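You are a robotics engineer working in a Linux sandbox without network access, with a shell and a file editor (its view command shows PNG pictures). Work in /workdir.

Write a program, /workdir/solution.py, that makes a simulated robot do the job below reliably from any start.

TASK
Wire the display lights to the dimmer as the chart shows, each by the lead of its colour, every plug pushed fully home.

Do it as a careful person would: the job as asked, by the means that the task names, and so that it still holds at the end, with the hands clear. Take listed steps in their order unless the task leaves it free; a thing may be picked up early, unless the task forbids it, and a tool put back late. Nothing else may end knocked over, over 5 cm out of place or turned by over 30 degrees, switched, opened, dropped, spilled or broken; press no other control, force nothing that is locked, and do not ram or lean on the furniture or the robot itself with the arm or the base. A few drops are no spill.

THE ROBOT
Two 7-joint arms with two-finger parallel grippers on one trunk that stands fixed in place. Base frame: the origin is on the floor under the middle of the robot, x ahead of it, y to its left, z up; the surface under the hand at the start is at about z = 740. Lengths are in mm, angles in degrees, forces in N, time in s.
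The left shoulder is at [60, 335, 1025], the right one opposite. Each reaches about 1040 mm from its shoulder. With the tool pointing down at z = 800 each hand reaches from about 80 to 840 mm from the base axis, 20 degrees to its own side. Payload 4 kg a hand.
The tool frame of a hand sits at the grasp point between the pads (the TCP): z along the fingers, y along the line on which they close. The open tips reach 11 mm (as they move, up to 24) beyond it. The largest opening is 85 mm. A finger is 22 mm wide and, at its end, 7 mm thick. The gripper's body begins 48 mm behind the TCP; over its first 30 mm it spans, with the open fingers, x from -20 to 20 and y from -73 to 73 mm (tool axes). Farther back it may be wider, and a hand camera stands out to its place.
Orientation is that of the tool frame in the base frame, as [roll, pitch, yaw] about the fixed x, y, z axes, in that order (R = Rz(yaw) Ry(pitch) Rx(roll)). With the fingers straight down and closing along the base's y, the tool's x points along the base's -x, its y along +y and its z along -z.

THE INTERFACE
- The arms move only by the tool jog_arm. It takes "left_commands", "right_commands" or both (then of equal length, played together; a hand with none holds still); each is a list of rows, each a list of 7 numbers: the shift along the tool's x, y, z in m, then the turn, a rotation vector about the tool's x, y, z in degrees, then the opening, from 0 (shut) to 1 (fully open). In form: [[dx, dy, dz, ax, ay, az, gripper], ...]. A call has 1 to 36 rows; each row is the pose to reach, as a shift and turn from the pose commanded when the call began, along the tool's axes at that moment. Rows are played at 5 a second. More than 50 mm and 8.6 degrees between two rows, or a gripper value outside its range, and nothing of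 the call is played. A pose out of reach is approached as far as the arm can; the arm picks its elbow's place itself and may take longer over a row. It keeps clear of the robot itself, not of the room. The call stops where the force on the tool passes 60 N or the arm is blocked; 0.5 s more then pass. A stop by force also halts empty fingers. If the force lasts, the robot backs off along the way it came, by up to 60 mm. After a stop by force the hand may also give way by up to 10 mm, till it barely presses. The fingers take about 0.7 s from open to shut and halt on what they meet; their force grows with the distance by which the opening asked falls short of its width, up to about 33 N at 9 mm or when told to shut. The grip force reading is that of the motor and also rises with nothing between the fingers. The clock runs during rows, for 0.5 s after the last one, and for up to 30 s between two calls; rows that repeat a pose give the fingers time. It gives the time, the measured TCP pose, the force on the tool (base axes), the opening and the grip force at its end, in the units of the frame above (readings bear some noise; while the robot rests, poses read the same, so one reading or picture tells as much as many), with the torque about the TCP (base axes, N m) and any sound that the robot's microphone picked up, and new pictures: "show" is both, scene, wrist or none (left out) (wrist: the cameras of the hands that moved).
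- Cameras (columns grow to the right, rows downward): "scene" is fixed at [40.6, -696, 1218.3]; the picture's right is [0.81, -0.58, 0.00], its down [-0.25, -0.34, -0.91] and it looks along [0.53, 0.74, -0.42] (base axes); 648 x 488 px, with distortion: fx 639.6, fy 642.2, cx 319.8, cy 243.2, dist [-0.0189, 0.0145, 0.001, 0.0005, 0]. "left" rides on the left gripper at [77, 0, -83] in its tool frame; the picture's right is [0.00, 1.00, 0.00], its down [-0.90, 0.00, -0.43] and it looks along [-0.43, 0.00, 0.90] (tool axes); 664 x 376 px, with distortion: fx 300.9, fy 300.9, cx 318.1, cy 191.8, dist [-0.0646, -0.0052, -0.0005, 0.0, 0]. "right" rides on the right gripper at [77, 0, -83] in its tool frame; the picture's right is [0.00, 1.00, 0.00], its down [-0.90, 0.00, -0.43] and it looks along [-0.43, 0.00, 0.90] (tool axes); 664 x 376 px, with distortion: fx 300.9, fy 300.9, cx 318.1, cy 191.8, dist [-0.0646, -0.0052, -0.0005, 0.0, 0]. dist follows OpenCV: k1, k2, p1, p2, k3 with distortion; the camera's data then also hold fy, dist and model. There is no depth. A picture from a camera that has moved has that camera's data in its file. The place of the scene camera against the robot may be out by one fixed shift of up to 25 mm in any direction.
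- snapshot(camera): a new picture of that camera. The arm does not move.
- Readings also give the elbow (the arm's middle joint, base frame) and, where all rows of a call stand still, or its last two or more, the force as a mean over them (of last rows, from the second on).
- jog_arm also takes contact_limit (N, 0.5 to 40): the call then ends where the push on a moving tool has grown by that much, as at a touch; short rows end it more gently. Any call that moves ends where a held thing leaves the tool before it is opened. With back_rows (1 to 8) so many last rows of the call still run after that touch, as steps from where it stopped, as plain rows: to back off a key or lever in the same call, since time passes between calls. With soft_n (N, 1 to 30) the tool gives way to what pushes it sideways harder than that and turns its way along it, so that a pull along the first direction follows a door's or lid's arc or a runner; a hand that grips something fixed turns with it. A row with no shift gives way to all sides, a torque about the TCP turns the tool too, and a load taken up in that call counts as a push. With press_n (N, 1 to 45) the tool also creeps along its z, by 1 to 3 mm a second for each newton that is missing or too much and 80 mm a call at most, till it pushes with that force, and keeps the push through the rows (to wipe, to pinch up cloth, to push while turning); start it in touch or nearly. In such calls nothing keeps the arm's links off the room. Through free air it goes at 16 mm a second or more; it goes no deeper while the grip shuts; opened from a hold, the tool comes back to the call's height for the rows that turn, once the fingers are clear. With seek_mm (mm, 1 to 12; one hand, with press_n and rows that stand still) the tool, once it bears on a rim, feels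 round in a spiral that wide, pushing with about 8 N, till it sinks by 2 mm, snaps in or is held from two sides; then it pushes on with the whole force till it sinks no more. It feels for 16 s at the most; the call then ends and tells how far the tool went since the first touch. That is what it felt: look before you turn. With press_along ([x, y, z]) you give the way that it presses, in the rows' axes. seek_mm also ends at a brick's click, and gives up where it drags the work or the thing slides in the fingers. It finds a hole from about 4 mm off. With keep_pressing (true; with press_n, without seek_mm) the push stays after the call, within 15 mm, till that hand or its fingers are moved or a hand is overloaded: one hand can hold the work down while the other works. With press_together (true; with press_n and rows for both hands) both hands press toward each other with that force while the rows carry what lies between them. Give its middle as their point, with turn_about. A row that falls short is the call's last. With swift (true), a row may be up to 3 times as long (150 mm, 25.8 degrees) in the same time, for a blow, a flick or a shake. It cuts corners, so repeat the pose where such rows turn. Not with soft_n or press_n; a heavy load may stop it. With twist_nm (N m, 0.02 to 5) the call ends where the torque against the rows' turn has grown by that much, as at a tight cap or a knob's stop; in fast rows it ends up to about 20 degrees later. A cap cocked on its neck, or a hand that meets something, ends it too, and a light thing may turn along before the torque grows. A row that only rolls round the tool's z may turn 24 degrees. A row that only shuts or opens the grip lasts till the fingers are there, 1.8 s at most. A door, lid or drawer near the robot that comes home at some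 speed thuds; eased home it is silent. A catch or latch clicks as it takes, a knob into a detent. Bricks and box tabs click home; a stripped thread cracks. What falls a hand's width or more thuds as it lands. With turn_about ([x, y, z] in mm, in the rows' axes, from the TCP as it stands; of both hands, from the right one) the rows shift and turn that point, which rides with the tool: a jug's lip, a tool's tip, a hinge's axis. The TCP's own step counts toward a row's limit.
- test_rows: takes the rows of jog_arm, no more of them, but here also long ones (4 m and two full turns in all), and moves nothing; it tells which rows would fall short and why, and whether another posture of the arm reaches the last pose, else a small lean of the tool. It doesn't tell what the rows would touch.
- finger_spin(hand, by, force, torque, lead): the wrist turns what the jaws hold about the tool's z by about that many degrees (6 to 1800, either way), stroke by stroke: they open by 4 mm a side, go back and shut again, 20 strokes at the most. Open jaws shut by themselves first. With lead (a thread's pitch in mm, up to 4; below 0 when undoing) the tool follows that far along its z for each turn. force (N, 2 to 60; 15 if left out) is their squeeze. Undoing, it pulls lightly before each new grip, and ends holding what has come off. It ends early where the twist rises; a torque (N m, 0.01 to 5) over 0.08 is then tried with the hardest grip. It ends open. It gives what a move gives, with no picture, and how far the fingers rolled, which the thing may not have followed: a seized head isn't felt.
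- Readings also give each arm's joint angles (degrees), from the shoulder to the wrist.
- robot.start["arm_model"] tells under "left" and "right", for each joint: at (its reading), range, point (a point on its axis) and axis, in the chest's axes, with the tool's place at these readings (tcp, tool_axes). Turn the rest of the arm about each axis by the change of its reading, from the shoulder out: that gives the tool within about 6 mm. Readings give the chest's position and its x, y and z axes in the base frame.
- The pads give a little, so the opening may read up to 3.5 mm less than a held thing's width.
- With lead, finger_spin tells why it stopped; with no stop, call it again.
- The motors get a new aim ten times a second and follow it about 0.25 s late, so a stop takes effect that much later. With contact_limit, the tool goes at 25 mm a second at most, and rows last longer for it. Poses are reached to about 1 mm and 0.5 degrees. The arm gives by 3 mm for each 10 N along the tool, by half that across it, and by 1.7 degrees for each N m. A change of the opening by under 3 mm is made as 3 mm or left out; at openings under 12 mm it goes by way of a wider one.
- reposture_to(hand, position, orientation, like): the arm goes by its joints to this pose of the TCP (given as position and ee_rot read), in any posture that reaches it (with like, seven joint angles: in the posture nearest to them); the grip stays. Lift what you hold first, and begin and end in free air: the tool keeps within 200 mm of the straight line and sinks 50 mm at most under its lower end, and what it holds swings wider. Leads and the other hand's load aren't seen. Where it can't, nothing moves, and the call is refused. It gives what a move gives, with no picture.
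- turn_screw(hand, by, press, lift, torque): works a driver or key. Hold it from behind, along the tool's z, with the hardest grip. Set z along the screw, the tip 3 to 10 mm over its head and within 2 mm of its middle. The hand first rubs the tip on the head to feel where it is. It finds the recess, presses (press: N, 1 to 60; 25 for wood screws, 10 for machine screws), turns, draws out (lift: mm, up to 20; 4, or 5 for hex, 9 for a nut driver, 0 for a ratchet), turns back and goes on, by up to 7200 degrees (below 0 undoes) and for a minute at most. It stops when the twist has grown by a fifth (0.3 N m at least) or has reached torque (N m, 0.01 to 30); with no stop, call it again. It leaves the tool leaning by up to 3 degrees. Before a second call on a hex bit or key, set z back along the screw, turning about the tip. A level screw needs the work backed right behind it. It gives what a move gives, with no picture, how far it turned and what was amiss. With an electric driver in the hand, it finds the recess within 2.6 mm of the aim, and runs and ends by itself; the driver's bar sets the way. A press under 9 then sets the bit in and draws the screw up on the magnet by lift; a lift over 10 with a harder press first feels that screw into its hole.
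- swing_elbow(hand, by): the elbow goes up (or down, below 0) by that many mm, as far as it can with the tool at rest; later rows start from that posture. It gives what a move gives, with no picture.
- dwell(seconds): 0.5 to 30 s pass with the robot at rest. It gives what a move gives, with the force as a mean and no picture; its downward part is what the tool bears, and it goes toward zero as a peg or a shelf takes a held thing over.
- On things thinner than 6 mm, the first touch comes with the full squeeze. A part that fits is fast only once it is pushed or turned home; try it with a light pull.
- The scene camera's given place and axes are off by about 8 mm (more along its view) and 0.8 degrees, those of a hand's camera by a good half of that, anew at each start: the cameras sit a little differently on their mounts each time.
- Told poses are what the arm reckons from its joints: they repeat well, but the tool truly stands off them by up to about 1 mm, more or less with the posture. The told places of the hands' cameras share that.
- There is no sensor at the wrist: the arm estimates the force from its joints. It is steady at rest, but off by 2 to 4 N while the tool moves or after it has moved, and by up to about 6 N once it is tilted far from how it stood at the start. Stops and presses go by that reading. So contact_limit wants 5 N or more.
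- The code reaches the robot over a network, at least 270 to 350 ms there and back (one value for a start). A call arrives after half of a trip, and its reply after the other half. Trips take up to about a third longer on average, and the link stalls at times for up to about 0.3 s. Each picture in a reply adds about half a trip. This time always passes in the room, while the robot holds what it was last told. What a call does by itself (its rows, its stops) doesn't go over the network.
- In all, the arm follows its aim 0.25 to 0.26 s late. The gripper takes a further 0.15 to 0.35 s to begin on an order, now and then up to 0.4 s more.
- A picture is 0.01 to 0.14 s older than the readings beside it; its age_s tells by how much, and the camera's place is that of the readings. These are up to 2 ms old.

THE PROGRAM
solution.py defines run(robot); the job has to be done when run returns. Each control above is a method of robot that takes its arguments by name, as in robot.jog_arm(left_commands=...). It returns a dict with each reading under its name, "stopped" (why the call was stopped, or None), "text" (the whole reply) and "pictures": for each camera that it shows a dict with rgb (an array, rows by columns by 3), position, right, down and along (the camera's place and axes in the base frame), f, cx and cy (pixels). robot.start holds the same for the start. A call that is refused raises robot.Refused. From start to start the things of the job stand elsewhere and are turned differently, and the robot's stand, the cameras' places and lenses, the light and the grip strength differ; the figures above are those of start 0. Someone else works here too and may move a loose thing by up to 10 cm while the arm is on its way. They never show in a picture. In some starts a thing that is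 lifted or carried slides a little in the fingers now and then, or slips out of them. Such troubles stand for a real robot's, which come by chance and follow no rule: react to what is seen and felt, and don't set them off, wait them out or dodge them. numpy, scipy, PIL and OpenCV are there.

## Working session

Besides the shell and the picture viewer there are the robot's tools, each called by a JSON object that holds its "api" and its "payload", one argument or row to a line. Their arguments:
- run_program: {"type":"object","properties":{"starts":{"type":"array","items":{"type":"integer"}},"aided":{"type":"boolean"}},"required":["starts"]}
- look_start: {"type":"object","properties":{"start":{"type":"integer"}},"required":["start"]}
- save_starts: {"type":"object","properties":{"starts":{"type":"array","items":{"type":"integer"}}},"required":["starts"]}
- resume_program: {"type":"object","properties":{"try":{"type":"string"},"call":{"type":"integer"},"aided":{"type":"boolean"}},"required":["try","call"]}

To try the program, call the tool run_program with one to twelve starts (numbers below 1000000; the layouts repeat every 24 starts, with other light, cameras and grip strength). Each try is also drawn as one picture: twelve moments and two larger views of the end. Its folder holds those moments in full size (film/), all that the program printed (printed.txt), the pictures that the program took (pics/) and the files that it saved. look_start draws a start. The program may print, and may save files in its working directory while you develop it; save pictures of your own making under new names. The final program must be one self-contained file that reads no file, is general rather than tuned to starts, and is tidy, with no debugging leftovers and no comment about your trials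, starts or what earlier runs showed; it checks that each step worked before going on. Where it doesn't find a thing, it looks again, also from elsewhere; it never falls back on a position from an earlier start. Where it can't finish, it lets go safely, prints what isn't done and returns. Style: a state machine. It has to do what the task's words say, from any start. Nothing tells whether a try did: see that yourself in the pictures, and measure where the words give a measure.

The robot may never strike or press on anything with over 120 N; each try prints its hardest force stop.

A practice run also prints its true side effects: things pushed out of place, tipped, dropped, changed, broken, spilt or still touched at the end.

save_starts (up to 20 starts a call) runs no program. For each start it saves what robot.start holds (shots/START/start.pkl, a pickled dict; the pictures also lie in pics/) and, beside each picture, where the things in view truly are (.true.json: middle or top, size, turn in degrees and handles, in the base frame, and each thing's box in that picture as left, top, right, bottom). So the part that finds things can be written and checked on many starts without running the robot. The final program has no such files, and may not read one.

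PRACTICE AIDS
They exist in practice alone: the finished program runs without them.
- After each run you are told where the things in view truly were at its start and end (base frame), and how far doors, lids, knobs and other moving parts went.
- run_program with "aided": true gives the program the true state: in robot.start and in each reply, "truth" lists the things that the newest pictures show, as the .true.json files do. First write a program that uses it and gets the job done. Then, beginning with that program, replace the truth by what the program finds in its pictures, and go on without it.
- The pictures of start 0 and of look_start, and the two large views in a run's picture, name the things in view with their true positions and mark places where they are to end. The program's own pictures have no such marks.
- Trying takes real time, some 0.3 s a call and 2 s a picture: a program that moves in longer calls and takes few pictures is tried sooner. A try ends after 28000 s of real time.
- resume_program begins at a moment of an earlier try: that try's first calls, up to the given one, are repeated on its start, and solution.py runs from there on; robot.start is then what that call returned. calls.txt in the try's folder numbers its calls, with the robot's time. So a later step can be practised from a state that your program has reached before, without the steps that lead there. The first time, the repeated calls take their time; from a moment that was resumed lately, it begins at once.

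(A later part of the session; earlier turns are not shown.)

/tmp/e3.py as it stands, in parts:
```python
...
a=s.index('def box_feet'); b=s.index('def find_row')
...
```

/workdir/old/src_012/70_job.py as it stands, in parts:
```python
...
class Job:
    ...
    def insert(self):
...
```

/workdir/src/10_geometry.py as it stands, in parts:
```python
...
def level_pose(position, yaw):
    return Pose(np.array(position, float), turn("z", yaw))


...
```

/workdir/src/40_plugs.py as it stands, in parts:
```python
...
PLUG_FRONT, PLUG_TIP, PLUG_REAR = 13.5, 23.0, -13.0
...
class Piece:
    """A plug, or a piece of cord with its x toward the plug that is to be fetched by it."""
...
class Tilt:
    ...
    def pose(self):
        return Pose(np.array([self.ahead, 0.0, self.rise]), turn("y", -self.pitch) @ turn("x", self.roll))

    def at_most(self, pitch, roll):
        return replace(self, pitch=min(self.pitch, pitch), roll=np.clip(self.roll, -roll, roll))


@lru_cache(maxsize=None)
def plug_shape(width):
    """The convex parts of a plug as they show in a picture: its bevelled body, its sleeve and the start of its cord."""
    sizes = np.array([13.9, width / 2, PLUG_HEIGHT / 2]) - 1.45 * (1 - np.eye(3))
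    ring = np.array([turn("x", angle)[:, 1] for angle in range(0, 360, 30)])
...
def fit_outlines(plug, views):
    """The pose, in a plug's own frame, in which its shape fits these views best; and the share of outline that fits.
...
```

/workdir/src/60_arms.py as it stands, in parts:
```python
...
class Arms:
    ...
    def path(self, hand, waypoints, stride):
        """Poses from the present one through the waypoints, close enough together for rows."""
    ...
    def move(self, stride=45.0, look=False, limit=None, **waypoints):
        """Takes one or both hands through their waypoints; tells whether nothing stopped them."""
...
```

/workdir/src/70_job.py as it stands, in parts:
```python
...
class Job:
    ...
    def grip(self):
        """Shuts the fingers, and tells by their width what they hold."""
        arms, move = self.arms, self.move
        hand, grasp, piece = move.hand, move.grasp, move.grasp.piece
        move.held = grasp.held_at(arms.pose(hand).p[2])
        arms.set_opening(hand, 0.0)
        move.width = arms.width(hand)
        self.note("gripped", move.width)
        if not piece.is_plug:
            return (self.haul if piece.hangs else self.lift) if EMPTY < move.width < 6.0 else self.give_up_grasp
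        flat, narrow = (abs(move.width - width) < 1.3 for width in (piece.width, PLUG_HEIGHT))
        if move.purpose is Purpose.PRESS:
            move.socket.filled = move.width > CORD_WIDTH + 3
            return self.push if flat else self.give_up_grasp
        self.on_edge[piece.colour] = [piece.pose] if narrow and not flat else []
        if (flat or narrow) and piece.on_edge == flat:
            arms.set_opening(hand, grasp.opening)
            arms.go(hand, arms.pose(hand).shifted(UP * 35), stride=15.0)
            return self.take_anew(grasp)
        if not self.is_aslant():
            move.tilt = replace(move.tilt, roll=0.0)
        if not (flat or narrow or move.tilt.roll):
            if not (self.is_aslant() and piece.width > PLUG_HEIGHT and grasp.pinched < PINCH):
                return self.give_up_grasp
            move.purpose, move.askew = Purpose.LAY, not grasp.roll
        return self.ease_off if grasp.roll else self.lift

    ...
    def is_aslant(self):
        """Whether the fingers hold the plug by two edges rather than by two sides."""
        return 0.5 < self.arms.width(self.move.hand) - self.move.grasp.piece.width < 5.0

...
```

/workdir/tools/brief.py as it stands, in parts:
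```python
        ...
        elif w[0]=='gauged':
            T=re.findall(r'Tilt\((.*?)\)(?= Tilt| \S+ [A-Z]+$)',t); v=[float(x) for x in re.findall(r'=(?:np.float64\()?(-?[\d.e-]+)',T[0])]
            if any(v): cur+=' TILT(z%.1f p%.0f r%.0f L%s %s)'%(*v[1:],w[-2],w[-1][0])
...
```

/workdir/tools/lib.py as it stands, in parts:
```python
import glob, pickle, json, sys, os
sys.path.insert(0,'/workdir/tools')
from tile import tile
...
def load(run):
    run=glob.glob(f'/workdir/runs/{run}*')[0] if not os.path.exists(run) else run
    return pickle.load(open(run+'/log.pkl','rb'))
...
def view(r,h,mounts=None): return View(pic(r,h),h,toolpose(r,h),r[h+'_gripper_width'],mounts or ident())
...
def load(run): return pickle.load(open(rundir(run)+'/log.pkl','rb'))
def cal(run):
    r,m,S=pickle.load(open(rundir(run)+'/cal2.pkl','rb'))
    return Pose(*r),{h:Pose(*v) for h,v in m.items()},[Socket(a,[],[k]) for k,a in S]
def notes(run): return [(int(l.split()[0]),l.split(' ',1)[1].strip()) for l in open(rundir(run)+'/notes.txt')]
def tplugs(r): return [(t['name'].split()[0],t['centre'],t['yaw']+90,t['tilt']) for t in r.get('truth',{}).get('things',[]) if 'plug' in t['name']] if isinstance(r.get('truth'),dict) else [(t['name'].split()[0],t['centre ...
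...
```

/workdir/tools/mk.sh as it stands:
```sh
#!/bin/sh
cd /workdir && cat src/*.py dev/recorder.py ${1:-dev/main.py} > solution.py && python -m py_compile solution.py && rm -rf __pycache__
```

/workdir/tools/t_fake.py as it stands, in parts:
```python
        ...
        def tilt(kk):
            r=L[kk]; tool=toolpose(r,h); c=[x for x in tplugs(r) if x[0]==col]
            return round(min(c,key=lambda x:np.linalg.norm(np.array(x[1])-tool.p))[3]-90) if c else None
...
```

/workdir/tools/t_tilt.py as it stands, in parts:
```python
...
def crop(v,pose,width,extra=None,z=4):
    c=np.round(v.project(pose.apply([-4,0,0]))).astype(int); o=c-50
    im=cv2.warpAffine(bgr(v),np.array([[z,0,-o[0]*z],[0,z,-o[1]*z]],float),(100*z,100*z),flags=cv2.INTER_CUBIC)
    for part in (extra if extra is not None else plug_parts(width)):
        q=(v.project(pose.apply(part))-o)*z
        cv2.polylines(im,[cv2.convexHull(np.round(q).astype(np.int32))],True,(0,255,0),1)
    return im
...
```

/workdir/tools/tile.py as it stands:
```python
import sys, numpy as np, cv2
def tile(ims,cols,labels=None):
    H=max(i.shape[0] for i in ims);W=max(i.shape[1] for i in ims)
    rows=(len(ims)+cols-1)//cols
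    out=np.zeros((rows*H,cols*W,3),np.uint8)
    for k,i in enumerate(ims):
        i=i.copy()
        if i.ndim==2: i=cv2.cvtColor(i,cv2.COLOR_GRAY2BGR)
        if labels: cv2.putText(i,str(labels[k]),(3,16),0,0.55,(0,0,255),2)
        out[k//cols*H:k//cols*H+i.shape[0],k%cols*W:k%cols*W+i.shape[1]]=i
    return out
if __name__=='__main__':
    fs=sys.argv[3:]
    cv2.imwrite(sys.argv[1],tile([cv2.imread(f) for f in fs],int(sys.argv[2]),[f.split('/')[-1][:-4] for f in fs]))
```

```bash
cd /workdir && cat > tools/t_gauge.py <<'EOF'
# gauged tilts against the truth, and the plug in the hand before each push
import sys; sys.path.insert(0,'/workdir/tools')
from lib import *
import re
ALL='-a' in sys.argv; E=[]
for d in sorted(sum([glob.glob(f'/workdir/runs/{r}*') for r in sys.argv[1:] if r!='-a'],[])):
    run=os.path.basename(d); L=load(run); N=notes(run)
    for i,(k,t) in enumerate(N):
        if not t.startswith('gauged'): continue
        w=t.split(); col=w[2]; p=np.array(eval(t[t.index('['):t.index(']')+1]))
        v=[float(x) for x in re.findall(r'=(?:np.float64\()?(-?[\d.e-]+)',t)][:4]
        near=lambda r,q: min([x for x in tplugs(r) if x[0]==col] or [(col,[0,0,0],0,0)],key=lambda x:np.linalg.norm(np.array(x[1])-q))
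        T=near(L[k],p); rest=[]
        for k2,t2 in N[i+1:]:
            if t2.startswith(('move','STATE survey')): break
            if t2.startswith(('gripped','pushed','sought')): rest.append(t2.split()[0][0]+(t2.split()[1] if t2[0]=='g' else t2.split('gap')[1].split()[0]+'!'*('snap' in t2)))
        E.append([v[2]-(T[3]-90),v[1]-(T[1][2]-746)])
        if ALL or any(v) or abs(T[3]-90)>2 or T[1][2]>747 or (len(rest)>1 and '!' not in rest[1]): print(run,k,col,w[1],'est a%.1f z%.1f p%.0f r%.0f'%tuple(v),'true z%.1f p%.0f'%(T[1][2]-746,T[3]-90),w[-2:],*rest)
print(len(E),np.mean(E,0),np.std(E,0))
EOF
python tools/t_gauge.py 028; sed -n '/^108 /,$p' runs/028_start136/notes.txt | grep -v STATE | cut -c1-200; cat tools/t_trace.py
```

```text
028_start135 53 yellow 2 est a-0.5 z1.3 p7 r0 true z2.0 p9 ['10.0', 'INSERT'] g16.1 p-0.0!
028_start135 68 yellow 2 est a-1.4 z2.2 p0 r90 true z2.0 p0 ['0.0', 'INSERT'] g12.1
028_start136 126 red 3 est a-1.2 z3.4 p9 r-23 true z4.0 p9 ['10.0', 'INSERT'] g12.5 p9.2 p7.2 s-5.3!
028_start144 92 black 3 est a-1.1 z1.7 p12 r-0 true z3.0 p11 ['20.0', 'INSERT'] g12.0 p-0.8!
47 [-0.   -0.05] [0.49 0.23]
108 buried {'yellow': 1, 'red': 1, 'blue': 1} 2
108 plugs red 474,21,-104 0.82 red 423,16,-95 0.80 blu 462,-114,98 0.83 yel 536,-14,-56 0.87 bla 397,-184,94 0.84
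108 move left red [474.  21.] -104 arc 0.0 shift -4.0 lean 0.0 roll 0.0 I about 0.0 pin 0 trod 0 for INSERT 60
110 seen 6 [([474.3, 22.6, 746.0], -106.1, 0.9)]
113 gauged 3 red [474.34, 22.61, 746.0] -106.12 Tilt(ahead=0.0, rise=0.0, pitch=0.0, roll=0.0) Tilt(ahead=0.0, rise=0.0, pitch=0.0, roll=np.float64(0.0)) 0.0 INSERT
115 grip arc 0.0 shift -4.0 lean 0.0 roll 0.0 pin 0 trod 0 for INSERT short 0.1
119 KINK 45 0 22
122 move left red [474.  23.] -106 arc 0.0 shift -4.0 lean 0.0 roll 0.0 I about 0.0 pin 0 trod 0 for INSERT 60
123 seen 6 [([476.9, 20.5, 746.0], -103.5, 0.94)]
126 gauged 3 red [476.92, 20.55, 746.0] -103.5 Tilt(ahead=np.float64(-1.1726006877433974), rise=np.float64(3.363034719238726), pitch=np.float64(9.449649004463282), roll=np.float64(-22.909828299676665)
128 grip arc 0.0 shift -4.0 lean 10.0 roll 0.0 pin 5 trod 16 for INSERT short -0.7
129 gripped 12.5
134 pushed 28.0 gap 9.2 off [-9.2 -0.1  1. ] [] stopped in row 12 (left hand): [-5.4, 2.5, 4.9]
137 pushed 28.0 gap 7.2 off [-7.2  1.   0.3] [] stopped in row 12 (left hand): [-3.0, 4.0, 2.6]
141 sought gap -5.3 off [5.3 0.1 3.8] ['snap'] stopped in row 4 (left hand): it sank and bears again, or is held from two sides; the commanded pose is now the measured one [-3.0, 2.7, 4.3]
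# true plug (nearest of colour to the TCP) in the tool's axes, call by call
import sys; sys.path.insert(0,'/workdir/tools')
from lib import *
def trace(run,a,b,col=None):
    L=load(run); N=notes(run)
    t=[t for k,t in N if t.startswith('move') and k<=a][-1]; hand=t.split()[1]; col=col or t.split()[2]; print(run,t)
    for k in range(a,b+1):
        r=L[k]; T=toolpose(r,hand); P=[p for p in tplugs(r) if p[0]==col]
        s=' '.join(t[6:] for kk,t in N if kk==k-1 and t.startswith('STATE'))
        if not P: print(k,s,'-'); continue
        p=min(P,key=lambda p:np.linalg.norm(np.array(p[1])-T.p))
        print(k,'%-9s'%s,'tcp',T.p.round(),'yaw %.0f'%tool_yaw(T),'in tool',T.local(p[1]).round(1),'dyaw %.1f tilt %.1f'%(wrap(p[2]-tool_yaw(T)),p[3]),'w',r[hand+'_gripper_width'],(r.get('stopped') or '')[:18],r.get('heard') or '')
if __name__=='__main__':
    for spec in sys.argv[1:]:
        run,a,b=spec.split(':'); trace(run,int(a),int(b))
```

```bash
cd /workdir && python tools/t_trace.py 028_start136:123:144; python - <<'EOF'
import sys; sys.path.insert(0,'/workdir/tools')
from lib import *
from t_tilt import crop
run='028_start136'; L=load(run); row,m,S=cal(run)
V=[view(L[k],'left',m) for k in (123,124,125)]
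p=Piece('red',12.0,level_pose([476.92, 20.55, 746.0],-103.5),0.9,None)
rel,share=fit_outlines(p,V); print(rel.p,Rotation.from_matrix(rel.R).as_euler('ZYX',degrees=True),share)
cv2.imwrite('/workdir/view/a.png',np.vstack([np.hstack([crop(v,p.pose@rel,12,e) for v in V]) for e in ([],plug_shape(12.0))]))
EOF
```

```text
028_start136 move left red [474.  23.] -106 arc 0.0 shift -4.0 lean 0.0 roll 0.0 I about 0.0 pin 0 trod 0 for INSERT 60
123 approach  tcp [475.  26. 835.] yaw -106 in tool [-7.   1.8 85.2] dyaw -0.7 tilt 99.0 w 21.4  
124 gauge     tcp [581.  -4. 835.] yaw -106 in tool [  -7.5 -108.5   85. ] dyaw -0.6 tilt 99.0 w 21.4  
125           tcp [369.  57. 835.] yaw -106 in tool [-24.5  62.3  89.6] dyaw 9.3 tilt 90.0 w 21.8  
126           tcp [476.  26. 835.] yaw -106 in tool [-7.3  1.2 85. ] dyaw -0.7 tilt 99.0 w 21.8  
127 descend   tcp [478.  28. 793.] yaw -103 in tool [-2.2 -1.  44. ] dyaw -3.7 tilt 99.0 w 21.8  
128           tcp [479.  28. 770.] yaw -103 in tool [-6.4 -1.8 21.1] dyaw -3.7 tilt 99.0 w 21.8  
129 grip      tcp [479.  28. 770.] yaw -103 in tool [-5.9 -1.  23.3] dyaw -0.7 tilt 97.0 w 12.5  
130 lift      tcp [483.  43. 849.] yaw -103 in tool [-6.5 -0.7 23.6] dyaw -0.7 tilt 98.0 w 12.5  
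131 carry     tcp [549. -41. 846.] yaw -0 in tool [-5.  -1.4 23.6] dyaw 0.2 tilt 88.0 w 12.5  
132 align     tcp [624. -41. 791.] yaw -0 in tool [-4.7 -1.3 23. ] dyaw 0.3 tilt 88.0 w 12.5  
133           tcp [625. -40. 792.] yaw 0 in tool [-5.  -0.6 23.1] dyaw -0.2 tilt 88.0 w 12.5  
134 push      tcp [632. -41. 792.] yaw -0 in tool [-4.5 -1.3 23.2] dyaw 0.1 tilt 87.0 w 12.5 stopped in row 12  
135 realign   tcp [624. -41. 791.] yaw -0 in tool [-4.4 -0.8 22.8] dyaw 0.0 tilt 89.0 w 12.5  
136           tcp [621. -41. 787.] yaw -0 in tool [-5.  -1.1 23.8] dyaw -1.0 tilt 100.0 w 12.5  
137 push      tcp [630. -40. 788.] yaw 0 in tool [-4.8 -0.4 23. ] dyaw -0.3 tilt 100.0 w 12.1 stopped in row 12  
138 realign   tcp [620. -42. 787.] yaw -1 in tool [-5.1 -1.2 23.8] dyaw -0.5 tilt 102.0 w 12.1  
139           tcp [623. -41. 790.] yaw -0 in tool [-5.  -1.2 23.6] dyaw 0.1 tilt 93.0 w 12.1  
140 search    tcp [631. -40. 790.] yaw -0 in tool [-4.3 -0.5 23.6] dyaw 0.0 tilt 93.0 w 12.1 stopped in row 7 ( 
141           tcp [646. -41. 794.] yaw -0 in tool [-3.1 -0.5 23.6] dyaw 0.1 tilt 89.0 w 12.1 stopped in row 4 ( snap
142 release   tcp [646. -41. 794.] yaw -0 in tool [-3.  -0.5 23.6] dyaw 0.1 tilt 89.0 w 21.8  
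143           tcp [647. -40. 812.] yaw -0 in tool [-3.8 -1.4 42. ] dyaw 0.1 tilt 89.0 w 21.8  
144 survey finish tcp [647. -40. 823.] yaw -0 in tool [-4.7 -1.8 52.9] dyaw 0.1 tilt 89.0 w 21.8  
[-1.17 -1.1   3.36] [ -0.06 -10.45 -22.91] 0.8826291079812206
```

View /workdir/view/a.png

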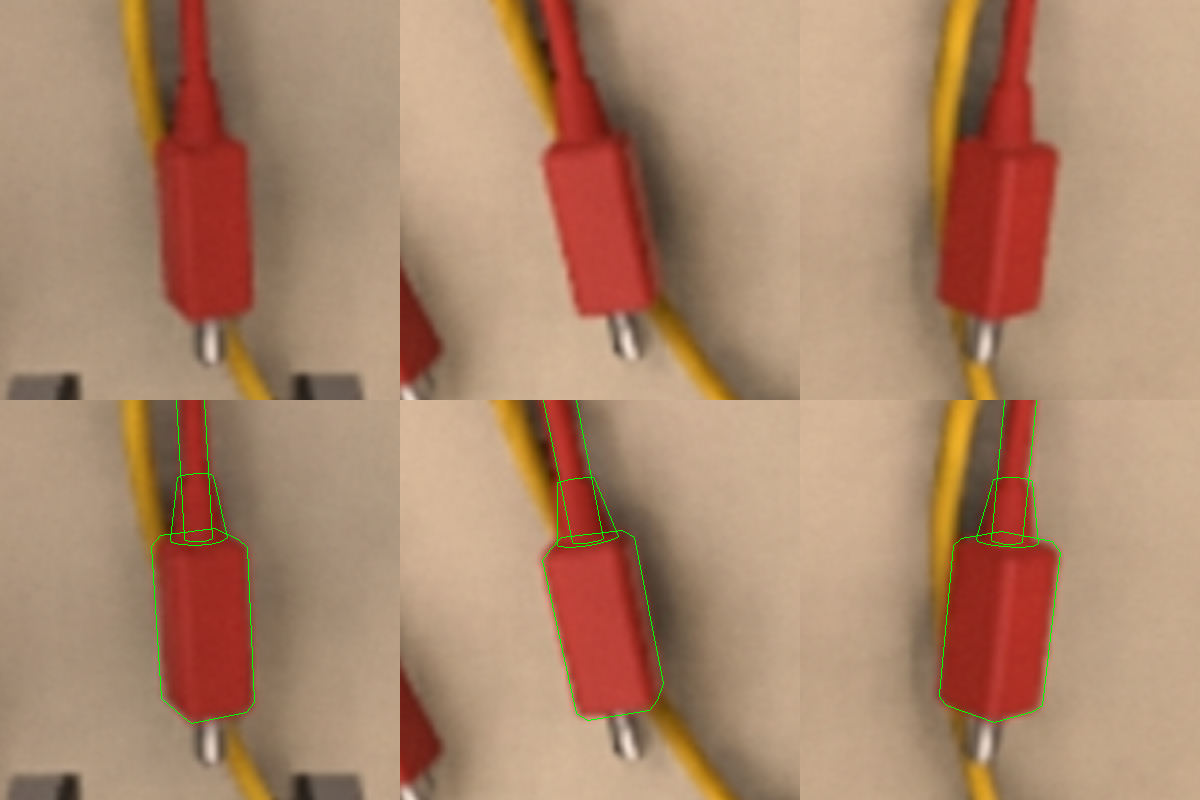

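```bash
cd /workdir && python - <<'EOF'
p='src/40_plugs.py'; s=open(p).read()
def rep(a,b):
    global s
    assert s.count(a)==1,(s.count(a),a)
    s=s.replace(a,b)
rep('''roll=np.clip(self.roll, -roll, roll))
''','''roll=np.clip(self.roll, -roll, roll))

    def unrolled(self):
        """After shutting fingers have turned the plug flat, in which it sinks about half way to the table."""
        resting = PLUG_FRONT * np.sin(np.radians(abs(self.pitch)))
        return replace(self, rise=(self.rise + resting) / 2, roll=0.0) if self.roll else self
''')
open(p,'w').write(s)
p='src/70_job.py'; s=open(p).read()
rep('''        if not self.is_aslant():
            move.tilt = replace(move.tilt, roll=0.0)
''','''        if not self.is_aslant():
            move.tilt = move.tilt.unrolled()
''')
open(p,'w').write(s)
EOF
tools/mk.sh
```

```text
(no output)
```

{"api": "run_program", "payload": {
  "starts": [37,46,54,57,67,68,99,50,6,19,3,21],
  "aided": true
}}

```text
start 37: the program ran to its end; ended at 871 s after 256 calls; force stops 0; side effects: none; picture: runs/029_start37/film.png
truly, at the start (base frame, mm): red lead middle [496.0, 321.0, 743.0]; red plug middle [404.0, 199.0, 746.0], turned 153.0 degrees; red plug middle [458.0, 190.0, 746.0], turned 153.0 degrees; blue lead middle [608.0, -236.0, 743.0]; blue plug middle [574.0, -101.0, 746.0], turned 13.0 degrees; blue plug middle [624.0, -89.0, 746.0], turned 13.0 degrees; yellow lead middle [490.0, 248.0, 744.0]; yellow plug middle [533.0, 110.0, 746.0], turned -152.0 degrees; yellow plug middle [579.0, 134.0, 746.0], turned -153.0 degrees; black lead middle [425.0, -203.0, 743.0]; black plug middle [430.0, -59.0, 746.0], turned -12.0 degrees; black plug middle [480.0, -70.0, 746.0], turned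 -12.0 degrees
truly, at the end (base frame, mm): red lead middle [532.0, -3.0, 753.0]; red plug middle [646.0, -130.0, 770.0], turned -143.0 degrees; red plug middle [646.0, 110.0, 770.0], turned -91.0 degrees; blue lead middle [570.0, 176.0, 754.0]; blue plug middle [646.0, 69.0, 770.0], turned -89.0 degrees; blue plug middle [646.0, 369.0, 770.0], turned -88.0 degrees; yellow lead middle [552.0, -76.0, 753.0]; yellow plug middle [646.0, -270.0, 770.0], turned -92.0 degrees; yellow plug middle [646.0, 30.0, 770.0], turned -92.0 degrees; black lead middle [521.0, 92.0, 758.0]; black plug middle [646.0, 229.0, 770.0], turned -89.0 degrees; black plug middle [646.0, -10.0, 770.0], turned -90.0 degrees
{'survey': 15, 'give_up_grasp': 2, 'lay_down': 4, 'comb': 1, 'inspect': 1}

start 46: the program ran to its end; ended at 1016 s after 303 calls; force stops 0; side effects: none; picture: runs/029_start46/film.png
truly, at the start (base frame, mm): red lead middle [453.0, 277.0, 743.0]; red plug middle [412.0, 138.0, 746.0], turned 174.0 degrees; red plug middle [464.0, 133.0, 746.0], turned 174.0 degrees; blue lead middle [499.0, -287.0, 743.0]; blue plug middle [526.0, -145.0, 746.0], turned -21.0 degrees; blue plug middle [574.0, -163.0, 746.0], turned -21.0 degrees; yellow lead middle [576.0, 184.0, 743.0]; yellow plug middle [536.0, 61.0, 746.0], turned 150.0 degrees; yellow plug middle [581.0, 36.0, 746.0], turned 150.0 degrees; black lead middle [375.0, -166.0, 743.0]; black plug middle [366.0, -22.0, 746.0], turned -7.0 degrees; black plug middle [418.0, -28.0, 746.0], turned -7.0 degrees
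truly, at the end (base frame, mm): red lead middle [487.0, -116.0, 756.0]; red plug middle [596.0, -230.0, 770.0], turned -90.0 degrees; red plug middle [596.0, 10.0, 770.0], turned -90.0 degrees; blue lead middle [500.0, 97.0, 761.0]; blue plug middle [596.0, -30.0, 770.0], turned -90.0 degrees; blue plug middle [596.0, 269.0, 770.0], turned -89.0 degrees; yellow lead middle [507.0, -175.0, 752.0]; yellow plug middle [596.0, -370.0, 770.0], turned -90.0 degrees; yellow plug middle [596.0, -70.0, 770.0], turned -91.0 degrees; black lead middle [480.0, -30.0, 756.0]; black plug middle [596.0, 130.0, 770.0], turned -90.0 degrees; black plug middle [596.0, -110.0, 770.0], turned -90.0 degrees
{'survey': 19, 'lay_down': 5, 'give_up_grasp': 1, 'comb': 1, 'inspect': 3, 'reseat': 2}

start 54: the program ran to its end; ended at 899 s after 237 calls; force stops 0; side effects: none; picture: runs/029_start54/film.png
truly, at the start (base frame, mm): red lead middle [601.0, 351.0, 743.0]; red plug middle [604.0, 206.0, 746.0], turned -168.0 degrees; red plug middle [655.0, 216.0, 746.0], turned -168.0 degrees; blue lead middle [658.0, -236.0, 743.0]; blue plug middle [595.0, -111.0, 746.0], turned 20.0 degrees; blue plug middle [643.0, -88.0, 746.0], turned 15.0 degrees; yellow lead middle [661.0, 235.0, 743.0]; yellow plug middle [614.0, 102.0, 746.0], turned 166.0 degrees; yellow plug middle [664.0, 90.0, 746.0], turned 166.0 degrees; black lead middle [590.0, -275.0, 743.0]; black plug middle [497.0, -163.0, 746.0], turned 31.0 degrees; black plug middle [543.0, -138.0, 746.0], turned 29.0 degrees
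truly, at the end (base frame, mm): red lead middle [612.0, 15.0, 760.0]; red plug middle [696.0, -130.0, 770.0], turned -90.0 degrees; red plug middle [696.0, 110.0, 770.0], turned -90.0 degrees; blue lead middle [587.0, 193.0, 755.0]; blue plug middle [696.0, 370.0, 770.0], turned -90.0 degrees; blue plug middle [696.0, 70.0, 770.0], turned -89.0 degrees; yellow lead middle [582.0, -95.0, 753.0]; yellow plug middle [696.0, -270.0, 770.0], turned -91.0 degrees; yellow plug middle [696.0, 29.0, 770.0], turned -90.0 degrees; black lead middle [569.0, 99.0, 750.0]; black plug middle [696.0, 230.0, 770.0], turned -90.0 degrees; black plug middle [696.0, -10.0, 769.0], turned -90.0 degrees
{'survey': 14, 'lay_down': 2, 'withdraw': 1, 'inspect': 2, 'reseat': 2}

start 57: the program ran to its end; ended at 687 s after 183 calls; force stops 0; side effects: none; picture: runs/029_start57/film.png
truly, at the start (base frame, mm): red lead middle [440.0, 154.0, 742.0]; red plug middle [479.0, 15.0, 746.0], turned -154.0 degrees; red plug middle [526.0, 38.0, 746.0], turned -154.0 degrees; blue lead middle [649.0, -160.0, 743.0]; blue plug middle [573.0, -43.0, 746.0], turned 32.0 degrees; blue plug middle [617.0, -16.0, 746.0], turned 32.0 degrees; yellow lead middle [606.0, 245.0, 743.0]; yellow plug middle [565.0, 106.0, 746.0], turned 174.0 degrees; yellow plug middle [616.0, 100.0, 746.0], turned 174.0 degrees; black lead middle [519.0, -211.0, 743.0]; black plug middle [458.0, -80.0, 746.0], turned 15.0 degrees; black plug middle [508.0, -66.0, 746.0], turned 15.0 degrees
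truly, at the end (base frame, mm): red lead middle [590.0, -112.0, 759.0]; red plug middle [696.0, 9.0, 770.0], turned -89.0 degrees; red plug middle [696.0, -230.0, 770.0], turned -91.0 degrees; blue lead middle [578.0, 119.0, 749.0]; blue plug middle [696.0, 269.0, 770.0], turned -90.0 degrees; blue plug middle [696.0, -30.0, 770.0], turned -90.0 degrees; yellow lead middle [579.0, -211.0, 752.0]; yellow plug middle [696.0, -370.0, 770.0], turned -91.0 degrees; yellow plug middle [696.0, -71.0, 770.0], turned -89.0 degrees; black lead middle [570.0, -12.0, 752.0]; black plug middle [696.0, 130.0, 769.0], turned -90.0 degrees; black plug middle [696.0, -110.0, 770.0], turned -90.0 degrees
{'survey': 10, 'lay_down': 1, 'inspect': 1}

start 67: the program ran to its end; ended at 684 s after 205 calls; force stops 0; side effects: none; picture: runs/029_start67/film.png
truly, at the start (base frame, mm): red lead middle [409.0, 227.0, 743.0]; red plug middle [466.0, 96.0, 746.0], turned -144.0 degrees; red plug middle [494.0, 112.0, 746.0], turned -161.0 degrees; blue lead middle [622.0, -271.0, 743.0]; blue plug middle [571.0, -143.0, 746.0], turned 23.0 degrees; blue plug middle [619.0, -123.0, 746.0], turned 23.0 degrees; yellow lead middle [456.0, 69.0, 743.0]; yellow plug middle [474.0, -70.0, 746.0], turned -157.0 degrees; yellow plug middle [527.0, -61.0, 746.0], turned -163.0 degrees; black lead middle [382.0, -316.0, 741.0]; black plug middle [419.0, -176.0, 746.0], turned -25.0 degrees; black plug middle [466.0, -198.0, 746.0], turned -25.0 degrees
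truly, at the end (base frame, mm): red lead middle [519.0, -144.0, 754.0]; red plug middle [646.0, -280.0, 770.0], turned -90.0 degrees; red plug middle [646.0, -40.0, 770.0], turned -90.0 degrees; blue lead middle [530.0, 57.0, 752.0]; blue plug middle [646.0, 219.0, 770.0], turned -89.0 degrees; blue plug middle [646.0, -80.0, 769.0], turned -90.0 degrees; yellow lead middle [530.0, -268.0, 752.0]; yellow plug middle [646.0, -420.0, 770.0], turned -90.0 degrees; yellow plug middle [646.0, -121.0, 770.0], turned -89.0 degrees; black lead middle [518.0, -48.0, 751.0]; black plug middle [646.0, 80.0, 770.0], turned -90.0 degrees; black plug middle [646.0, -160.0, 770.0], turned -90.0 degrees
{'survey': 12, 'lay_down': 1, 'comb': 1, 'inspect': 2, 'reseat': 1}

start 68: the program ran to its end; ended at 910 s after 258 calls; force stops 0; side effects: none; picture: runs/029_start68/film.png
truly, at the start (base frame, mm): red lead middle [353.0, 14.0, 742.0]; red plug middle [400.0, -123.0, 746.0], turned -151.0 degrees; red plug middle [445.0, -98.0, 746.0], turned -151.0 degrees; blue lead middle [524.0, -351.0, 743.0]; blue plug middle [524.0, -205.0, 746.0], turned -2.0 degrees; blue plug middle [573.0, -217.0, 746.0], turned -9.0 degrees; yellow lead middle [507.0, 83.0, 743.0]; yellow plug middle [491.0, -61.0, 746.0], turned -176.0 degrees; yellow plug middle [542.0, -57.0, 746.0], turned -176.0 degrees; black lead middle [478.0, -407.0, 743.0]; black plug middle [393.0, -287.0, 746.0], turned 26.0 degrees; black plug middle [440.0, -271.0, 746.0], turned 23.0 degrees
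truly, at the end (base frame, mm): red lead middle [467.0, -148.0, 754.0]; red plug middle [596.0, -280.0, 770.0], turned -91.0 degrees; red plug middle [596.0, -40.0, 770.0], turned -90.0 degrees; blue lead middle [502.0, 24.0, 752.0]; blue plug middle [596.0, 218.0, 770.0], turned -86.0 degrees; blue plug middle [596.0, -81.0, 770.0], turned -89.0 degrees; yellow lead middle [488.0, -244.0, 750.0]; yellow plug middle [596.0, -420.0, 770.0], turned -91.0 degrees; yellow plug middle [596.0, -120.0, 770.0], turned -90.0 degrees; black lead middle [487.0, -46.0, 756.0]; black plug middle [596.0, 80.0, 770.0], turned -171.0 degrees; black plug middle [596.0, -160.0, 770.0], turned -91.0 degrees
{'survey': 14, 'lay_down': 3, 'comb': 4, 'haul': 1, 'give_up_grasp': 1, 'inspect': 1}

start 99: the program ran to its end; ended at 960 s after 261 calls; force stops 0; side effects: none; picture: runs/029_start99/film.png
truly, at the start (base frame, mm): red lead middle [608.0, 409.0, 743.0]; red plug middle [552.0, 275.0, 746.0], turned 167.0 degrees; red plug middle [603.0, 264.0, 746.0], turned 167.0 degrees; blue lead middle [641.0, -24.0, 743.0]; blue plug middle [560.0, 89.0, 746.0], turned 34.0 degrees; blue plug middle [603.0, 119.0, 746.0], turned 34.0 degrees; yellow lead middle [663.0, 322.0, 743.0]; yellow plug middle [614.0, 187.0, 746.0], turned 169.0 degrees; yellow plug middle [665.0, 177.0, 746.0], turned 169.0 degrees; black lead middle [423.0, -77.0, 738.0]; black plug middle [490.0, 51.0, 746.0], turned -38.0 degrees; black plug middle [531.0, 19.0, 746.0], turned -38.0 degrees
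truly, at the end (base frame, mm): red lead middle [572.0, 66.0, 753.0]; red plug middle [696.0, -80.0, 770.0], turned -90.0 degrees; red plug middle [696.0, 160.0, 770.0], turned -91.0 degrees; blue lead middle [580.0, 265.0, 758.0]; blue plug middle [696.0, 419.0, 770.0], turned -89.0 degrees; blue plug middle [696.0, 120.0, 770.0], turned -91.0 degrees; yellow lead middle [580.0, -75.0, 752.0]; yellow plug middle [696.0, -220.0, 770.0], turned -90.0 degrees; yellow plug middle [696.0, 79.0, 770.0], turned -89.0 degrees; black lead middle [575.0, 128.0, 755.0]; black plug middle [696.0, 279.0, 770.0], turned -89.0 degrees; black plug middle [696.0, 40.0, 770.0], turned -90.0 degrees
{'survey': 13, 'lay_down': 3, 'comb': 2, 'give_up_grasp': 1, 'withdraw': 1, 'inspect': 1}

start 50: the program ran to its end; ended at 602 s after 168 calls; force stops 0; side effects: none; picture: runs/029_start50/film.png
truly, at the start (base frame, mm): red lead middle [299.0, 303.0, 742.0]; red plug middle [324.0, 161.0, 746.0], turned -159.0 degrees; red plug middle [373.0, 179.0, 746.0], turned -159.0 degrees; blue lead middle [456.0, -70.0, 743.0]; blue plug middle [416.0, 69.0, 746.0], turned 6.0 degrees; blue plug middle [468.0, 74.0, 746.0], turned 6.0 degrees; yellow lead middle [526.0, 367.0, 743.0]; yellow plug middle [479.0, 231.0, 746.0], turned 171.0 degrees; yellow plug middle [530.0, 223.0, 746.0], turned 171.0 degrees; black lead middle [420.0, -226.0, 743.0]; black plug middle [348.0, -100.0, 746.0], turned 19.0 degrees; black plug middle [397.0, -83.0, 746.0], turned 19.0 degrees; wiring chart middle [790.0, 167.0, 873.0], turned -87.0 degrees
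truly, at the end (base frame, mm): red lead middle [428.0, -9.0, 753.0]; red plug middle [546.0, -130.0, 770.0], turned -91.0 degrees; red plug middle [546.0, 109.0, 770.0], turned -89.0 degrees; blue lead middle [429.0, 216.0, 749.0]; blue plug middle [546.0, 370.0, 770.0], turned -90.0 degrees; blue plug middle [546.0, 70.0, 770.0], turned -91.0 degrees; yellow lead middle [440.0, -97.0, 754.0]; yellow plug middle [546.0, 30.0, 770.0], turned -90.0 degrees; yellow plug middle [546.0, -270.0, 770.0], turned -91.0 degrees; black lead middle [432.0, 68.0, 752.0]; black plug middle [546.0, 230.0, 770.0], turned -90.0 degrees; black plug middle [546.0, -10.0, 770.0], turned -90.0 degrees
{'survey': 9, 'comb': 1, 'inspect': 1}

start 6: the program ran to its end; ended at 701 s after 187 calls; force stops 0; side effects: none; picture: runs/029_start6/film.png
truly, at the start (base frame, mm): red lead middle [601.0, 351.0, 743.0]; red plug middle [604.0, 206.0, 746.0], turned -168.0 degrees; red plug middle [655.0, 216.0, 746.0], turned -168.0 degrees; blue lead middle [658.0, -236.0, 743.0]; blue plug middle [595.0, -111.0, 746.0], turned 20.0 degrees; blue plug middle [643.0, -88.0, 746.0], turned 15.0 degrees; yellow lead middle [661.0, 235.0, 743.0]; yellow plug middle [614.0, 102.0, 746.0], turned 166.0 degrees; yellow plug middle [664.0, 90.0, 746.0], turned 166.0 degrees; black lead middle [590.0, -275.0, 743.0]; black plug middle [497.0, -163.0, 746.0], turned 31.0 degrees; black plug middle [543.0, -138.0, 746.0], turned 29.0 degrees
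truly, at the end (base frame, mm): red lead middle [591.0, -1.0, 759.0]; red plug middle [696.0, -130.0, 770.0], turned -90.0 degrees; red plug middle [696.0, 110.0, 770.0], turned -90.0 degrees; blue lead middle [592.0, 190.0, 749.0]; blue plug middle [696.0, 369.0, 770.0], turned -90.0 degrees; blue plug middle [696.0, 70.0, 770.0], turned -89.0 degrees; yellow lead middle [589.0, -86.0, 753.0]; yellow plug middle [696.0, -270.0, 770.0], turned -91.0 degrees; yellow plug middle [696.0, 30.0, 770.0], turned -90.0 degrees; black lead middle [573.0, 83.0, 753.0]; black plug middle [696.0, 230.0, 770.0], turned -90.0 degrees; black plug middle [696.0, -10.0, 770.0], turned -90.0 degrees
{'survey': 10, 'lay_down': 1, 'inspect': 1}

start 19: the program ran to its end; ended at 835 s after 237 calls; force stops 0; side effects: none; picture: runs/029_start19/film.png
truly, at the start (base frame, mm): red lead middle [409.0, 227.0, 743.0]; red plug middle [466.0, 96.0, 746.0], turned -144.0 degrees; red plug middle [494.0, 112.0, 746.0], turned -161.0 degrees; blue lead middle [622.0, -271.0, 743.0]; blue plug middle [571.0, -143.0, 746.0], turned 23.0 degrees; blue plug middle [619.0, -123.0, 746.0], turned 23.0 degrees; yellow lead middle [456.0, 69.0, 743.0]; yellow plug middle [474.0, -70.0, 746.0], turned -157.0 degrees; yellow plug middle [527.0, -61.0, 746.0], turned -163.0 degrees; black lead middle [382.0, -316.0, 741.0]; black plug middle [419.0, -176.0, 746.0], turned -25.0 degrees; black plug middle [466.0, -198.0, 746.0], turned -25.0 degrees
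truly, at the end (base frame, mm): red lead middle [535.0, -112.0, 755.0]; red plug middle [646.0, -280.0, 770.0], turned -90.0 degrees; red plug middle [646.0, -40.0, 770.0], turned -91.0 degrees; blue lead middle [537.0, 48.0, 752.0]; blue plug middle [646.0, 219.0, 769.0], turned -89.0 degrees; blue plug middle [645.0, -80.0, 770.0], turned -92.0 degrees; yellow lead middle [535.0, -276.0, 754.0]; yellow plug middle [646.0, -420.0, 770.0], turned -91.0 degrees; yellow plug middle [646.0, -121.0, 770.0], turned -88.0 degrees; black lead middle [520.0, -53.0, 751.0]; black plug middle [646.0, 80.0, 770.0], turned -90.0 degrees; black plug middle [646.0, -160.0, 770.0], turned -90.0 degrees
{'survey': 13, 'lay_down': 3, 'give_up_grasp': 1, 'comb': 1, 'withdraw': 1, 'inspect': 1}

start 3: the program ran to its end; ended at 836 s after 242 calls; force stops 0; side effects: none; picture: runs/029_start3/film.png
truly, at the start (base frame, mm): red lead middle [608.0, 409.0, 743.0]; red plug middle [552.0, 275.0, 746.0], turned 167.0 degrees; red plug middle [603.0, 264.0, 746.0], turned 167.0 degrees; blue lead middle [641.0, -24.0, 743.0]; blue plug middle [560.0, 89.0, 746.0], turned 34.0 degrees; blue plug middle [603.0, 119.0, 746.0], turned 34.0 degrees; yellow lead middle [663.0, 322.0, 743.0]; yellow plug middle [614.0, 187.0, 746.0], turned 169.0 degrees; yellow plug middle [665.0, 177.0, 746.0], turned 169.0 degrees; black lead middle [423.0, -77.0, 738.0]; black plug middle [490.0, 51.0, 746.0], turned -38.0 degrees; black plug middle [531.0, 19.0, 746.0], turned -38.0 degrees
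truly, at the end (base frame, mm): red lead middle [580.0, 80.0, 759.0]; red plug middle [696.0, -80.0, 770.0], turned -90.0 degrees; red plug middle [696.0, 160.0, 770.0], turned -91.0 degrees; blue lead middle [578.0, 263.0, 751.0]; blue plug middle [696.0, 420.0, 770.0], turned -89.0 degrees; blue plug middle [696.0, 119.0, 769.0], turned -90.0 degrees; yellow lead middle [583.0, -78.0, 755.0]; yellow plug middle [696.0, -220.0, 770.0], turned -91.0 degrees; yellow plug middle [696.0, 79.0, 770.0], turned -89.0 degrees; black lead middle [581.0, 140.0, 770.0]; black plug middle [696.0, 280.0, 770.0], turned -90.0 degrees; black plug middle [696.0, 40.0, 770.0], turned -90.0 degrees
{'survey': 15, 'lay_down': 2, 'comb': 1, 'inspect': 3, 'reseat': 2}

start 21: the program ran to its end; ended at 961 s after 291 calls; force stops 0; side effects: none; picture: runs/029_start21/film.png
truly, at the start (base frame, mm): red lead middle [563.0, 134.0, 743.0]; red plug middle [465.0, 28.0, 746.0], turned 148.0 degrees; red plug middle [509.0, 0.0, 746.0], turned 148.0 degrees; blue lead middle [579.0, -211.0, 743.0]; blue plug middle [564.0, -64.0, 746.0], turned -17.0 degrees; blue plug middle [613.0, -79.0, 746.0], turned -17.0 degrees; yellow lead middle [723.0, 96.0, 779.0]; yellow plug middle [632.0, 13.0, 746.0], turned 147.0 degrees; yellow plug middle [676.0, -15.0, 746.0], turned 147.0 degrees; black lead middle [433.0, -372.0, 740.0]; black plug middle [499.0, -243.0, 746.0], turned -37.0 degrees; black plug middle [540.0, -274.0, 746.0], turned -37.0 degrees
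truly, at the end (base frame, mm): red lead middle [579.0, -125.0, 750.0]; red plug middle [696.0, -280.0, 770.0], turned -90.0 degrees; red plug middle [696.0, -40.0, 770.0], turned -91.0 degrees; blue lead middle [578.0, 61.0, 753.0]; blue plug middle [696.0, 219.0, 770.0], turned -90.0 degrees; blue plug middle [696.0, -80.0, 769.0], turned -90.0 degrees; yellow lead middle [628.0, -256.0, 766.0]; yellow plug middle [696.0, -420.0, 770.0], turned -90.0 degrees; yellow plug middle [696.0, -120.0, 769.0], turned -90.0 degrees; black lead middle [571.0, -57.0, 755.0]; black plug middle [696.0, 79.0, 770.0], turned -89.0 degrees; black plug middle [696.0, -160.0, 770.0], turned -91.0 degrees
{'survey': 16, 'lay_down': 4, 'comb': 2, 'hand_over': 1, 'inspect': 2, 'reseat': 2}
```

```bash
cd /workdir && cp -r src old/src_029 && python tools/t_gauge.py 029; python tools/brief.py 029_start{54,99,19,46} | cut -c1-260
```

```text
029_start19 114 blue 3 est a0.8 z0.9 p-4 r0 true z1.0 p-5 ['0.0', 'INSERT'] g16.0 p4.4
029_start19 158 blue 3 est a-0.4 z3.4 p-14 r-0 true z3.0 p-14 ['0.0', 'INSERT'] g16.0 p-0.4!
029_start21 44 yellow 2 est a-0.3 z0.6 p7 r0 true z2.0 p7 ['10.0', 'INSERT'] g16.0 p0.4!
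029_start21 152 yellow 2 est a-1.3 z1.8 p1 r-89 true z2.0 p0 ['0.0', 'INSERT'] g12.0
029_start46 132 red 3 est a-0.1 z2.5 p-12 r-0 true z3.0 p-11 ['0.0', 'INSERT'] g11.9 p-0.5!
029_start54 106 blue 3 est a0.0 z0.0 p0 r0 true z0.0 p0 ['0.0', 'INSERT'] g15.8 p11.0
029_start54 132 blue 3 est a-0.4 z1.9 p-8 r0 true z2.0 p-8 ['0.0', 'INSERT'] g15.8 p-1.8!
029_start99 111 blue 3 est a0.0 z0.0 p0 r0 true z2.0 p3 ['0.0', 'INSERT'] g16.3 p8.9 p6.9 p-12.6
029_start99 156 blue 3 est a-2.1 z4.7 p18 r0 true z4.0 p19 ['20.0', 'INSERT'] g16.1 p-0.7!
101 [-0.03 -0.04] [0.37 0.28]
== 029_start54
23 l yel 666,90,-105 s-4 R L-20 >s-4 p0 t0 L h0.4 w16.8 lay [648 53] -100
98 l blu 485,-75,139 s-4 O I320 >s-4 p0 t0 I h-0.3 w15.8 P gap11.0 off[-11.  -1.3 -0.6] lay [590 370] 0
206 RESEAT >s-4 p0 t0 P h-0.5 w11.9 P gap-0.2 off[0.2 0.5 0.5] P gap-2.2 off[ 2.2 -0.1 0.5]
217 RESEAT >s-4 p0 t0 P h-0.6 w15.8 P gap-0.6 off[0.6 0.5 0.6] P gap-3.0 off[3. 0.3 0.4]
== 029_start99
23 l yel 666,178,-103 s-4 R L-20 >s-4 p0 t0 L h0.0 w17.2 lay [647 138] -100
68 l yel 612,184,-94 s-4 L-320 >s-23 p0 t0 C h-0.2 | l yel 612,185,-88 s-4 C-320 UNSEEN GIVEUP
80 l blu 606,119,120 s-4 O I20 | l blu 603,117,124 s44 O C20 >s44 p0 t0 C h-0.1 | l blu 603,118,124 s-4 O C20 >s10 p0 t13 L h0.3 w16.1 lay [569 159] 118
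104 l blu 570,163,117 s-9 O I20 >s-9 p0 t2 I h-0.4 w16.3 P gap8.9 off[-8.9 0.2 0.2] P gap6.9 off[-6.9 -0.7 -1.2] P gap-12.6 off[12.6 -2.6 -8. ] lay [529 199] 0
== 029_start19
23 r blu 620,-123,114 s-4 R L20 >s-4 p0 t0 L h0.0 w17.2 lay [597 -83] 100
68 l blu 590,-68,56 s-4 I320 | l blu 588,-76,-113 s-44 L-15 C320 GIVEUP
88 l blu 590,-74,-112 s-4 R L320 | l blu 591,-69,57 s-4 I320 >s-4 p0 t72 L h1.3 w16.0 lay [499 -80] -113
104 l blu 504,-69,83 s23 C320 >s23 p0 t0 C h-0.4 | l blu 502,-71,83 s-4 C320 TILT(z0.9 p-4 r0 L0.0 I) >s-4 p0 t31 I h0.4 w16.0 P gap4.4 off[-4.4 0.1 -0.8] lay [539 220] 0
151 l blu 543,216,-118 s-4 I320 | l blu 545,215,47 s-4 I320 TILT(z3.4 p-14 r-0 L0.0 I) >s-4 p0 t0 I h-0.2 w16.0 P gap-0.4 SNAP
== 029_start46
23 l blu 574,-163,73 s-4 R L20 >s-4 p0 t0 L h-0.1 w17.3 lay [ 547 -114 ] 70
37 l blu 548,-114,77 s-4 I20 >s-4 p0 t32 I h6.9 GIVEUP
66 l yel 581,36,-121 s4 L-15 R L-20 >s4 p0 t0 L h-0.3 w16.7 lay [547 -3] -100
112 l red 463,133,-92 s-4 I60 | l red 467,184,-92 arc48 L60 >arc48 p0 t7 L h1.5 w3.1 lay [429 30] 39
143 l bla 430,-30,74 s-4 I-60 | l bla 429,-32,75 s37 C-60 >s37 p0 t0 C h-0.5 | l bla 429,-32,76 s-4 C-60 | l bla 420,-67,72 arc36 L-60 >arc36 p0 t53 L h1.8 w3.1 lay [ 449 -110 ] 76
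164 l bla 426,-131,79 arc72 L-60 >arc72 p0 t0 L h-0.2 w2.7 lay [ 449 -210 ] 54
193 l yel 507,-84,-111 s30 C-320 | r yel 507,-84,-111 s-4 O I-320 >s-4 p0 t15 I h0.1 w16.0 P gap-0.9 SNAP
262 RESEAT >s-4 p0 t0 P h0.1 w11.9 P gap-1.1 off[ 1.1 -0.  0.3] P gap-2.0 off[ 2. -0.1 -0.1]
282 RESEAT >s-4 p0 t151 P h0.1 w16.0 P gap-0.8 off[0.8 0.1 1.1] P gap-4.3 off[4.3 0.4 0.1]
```

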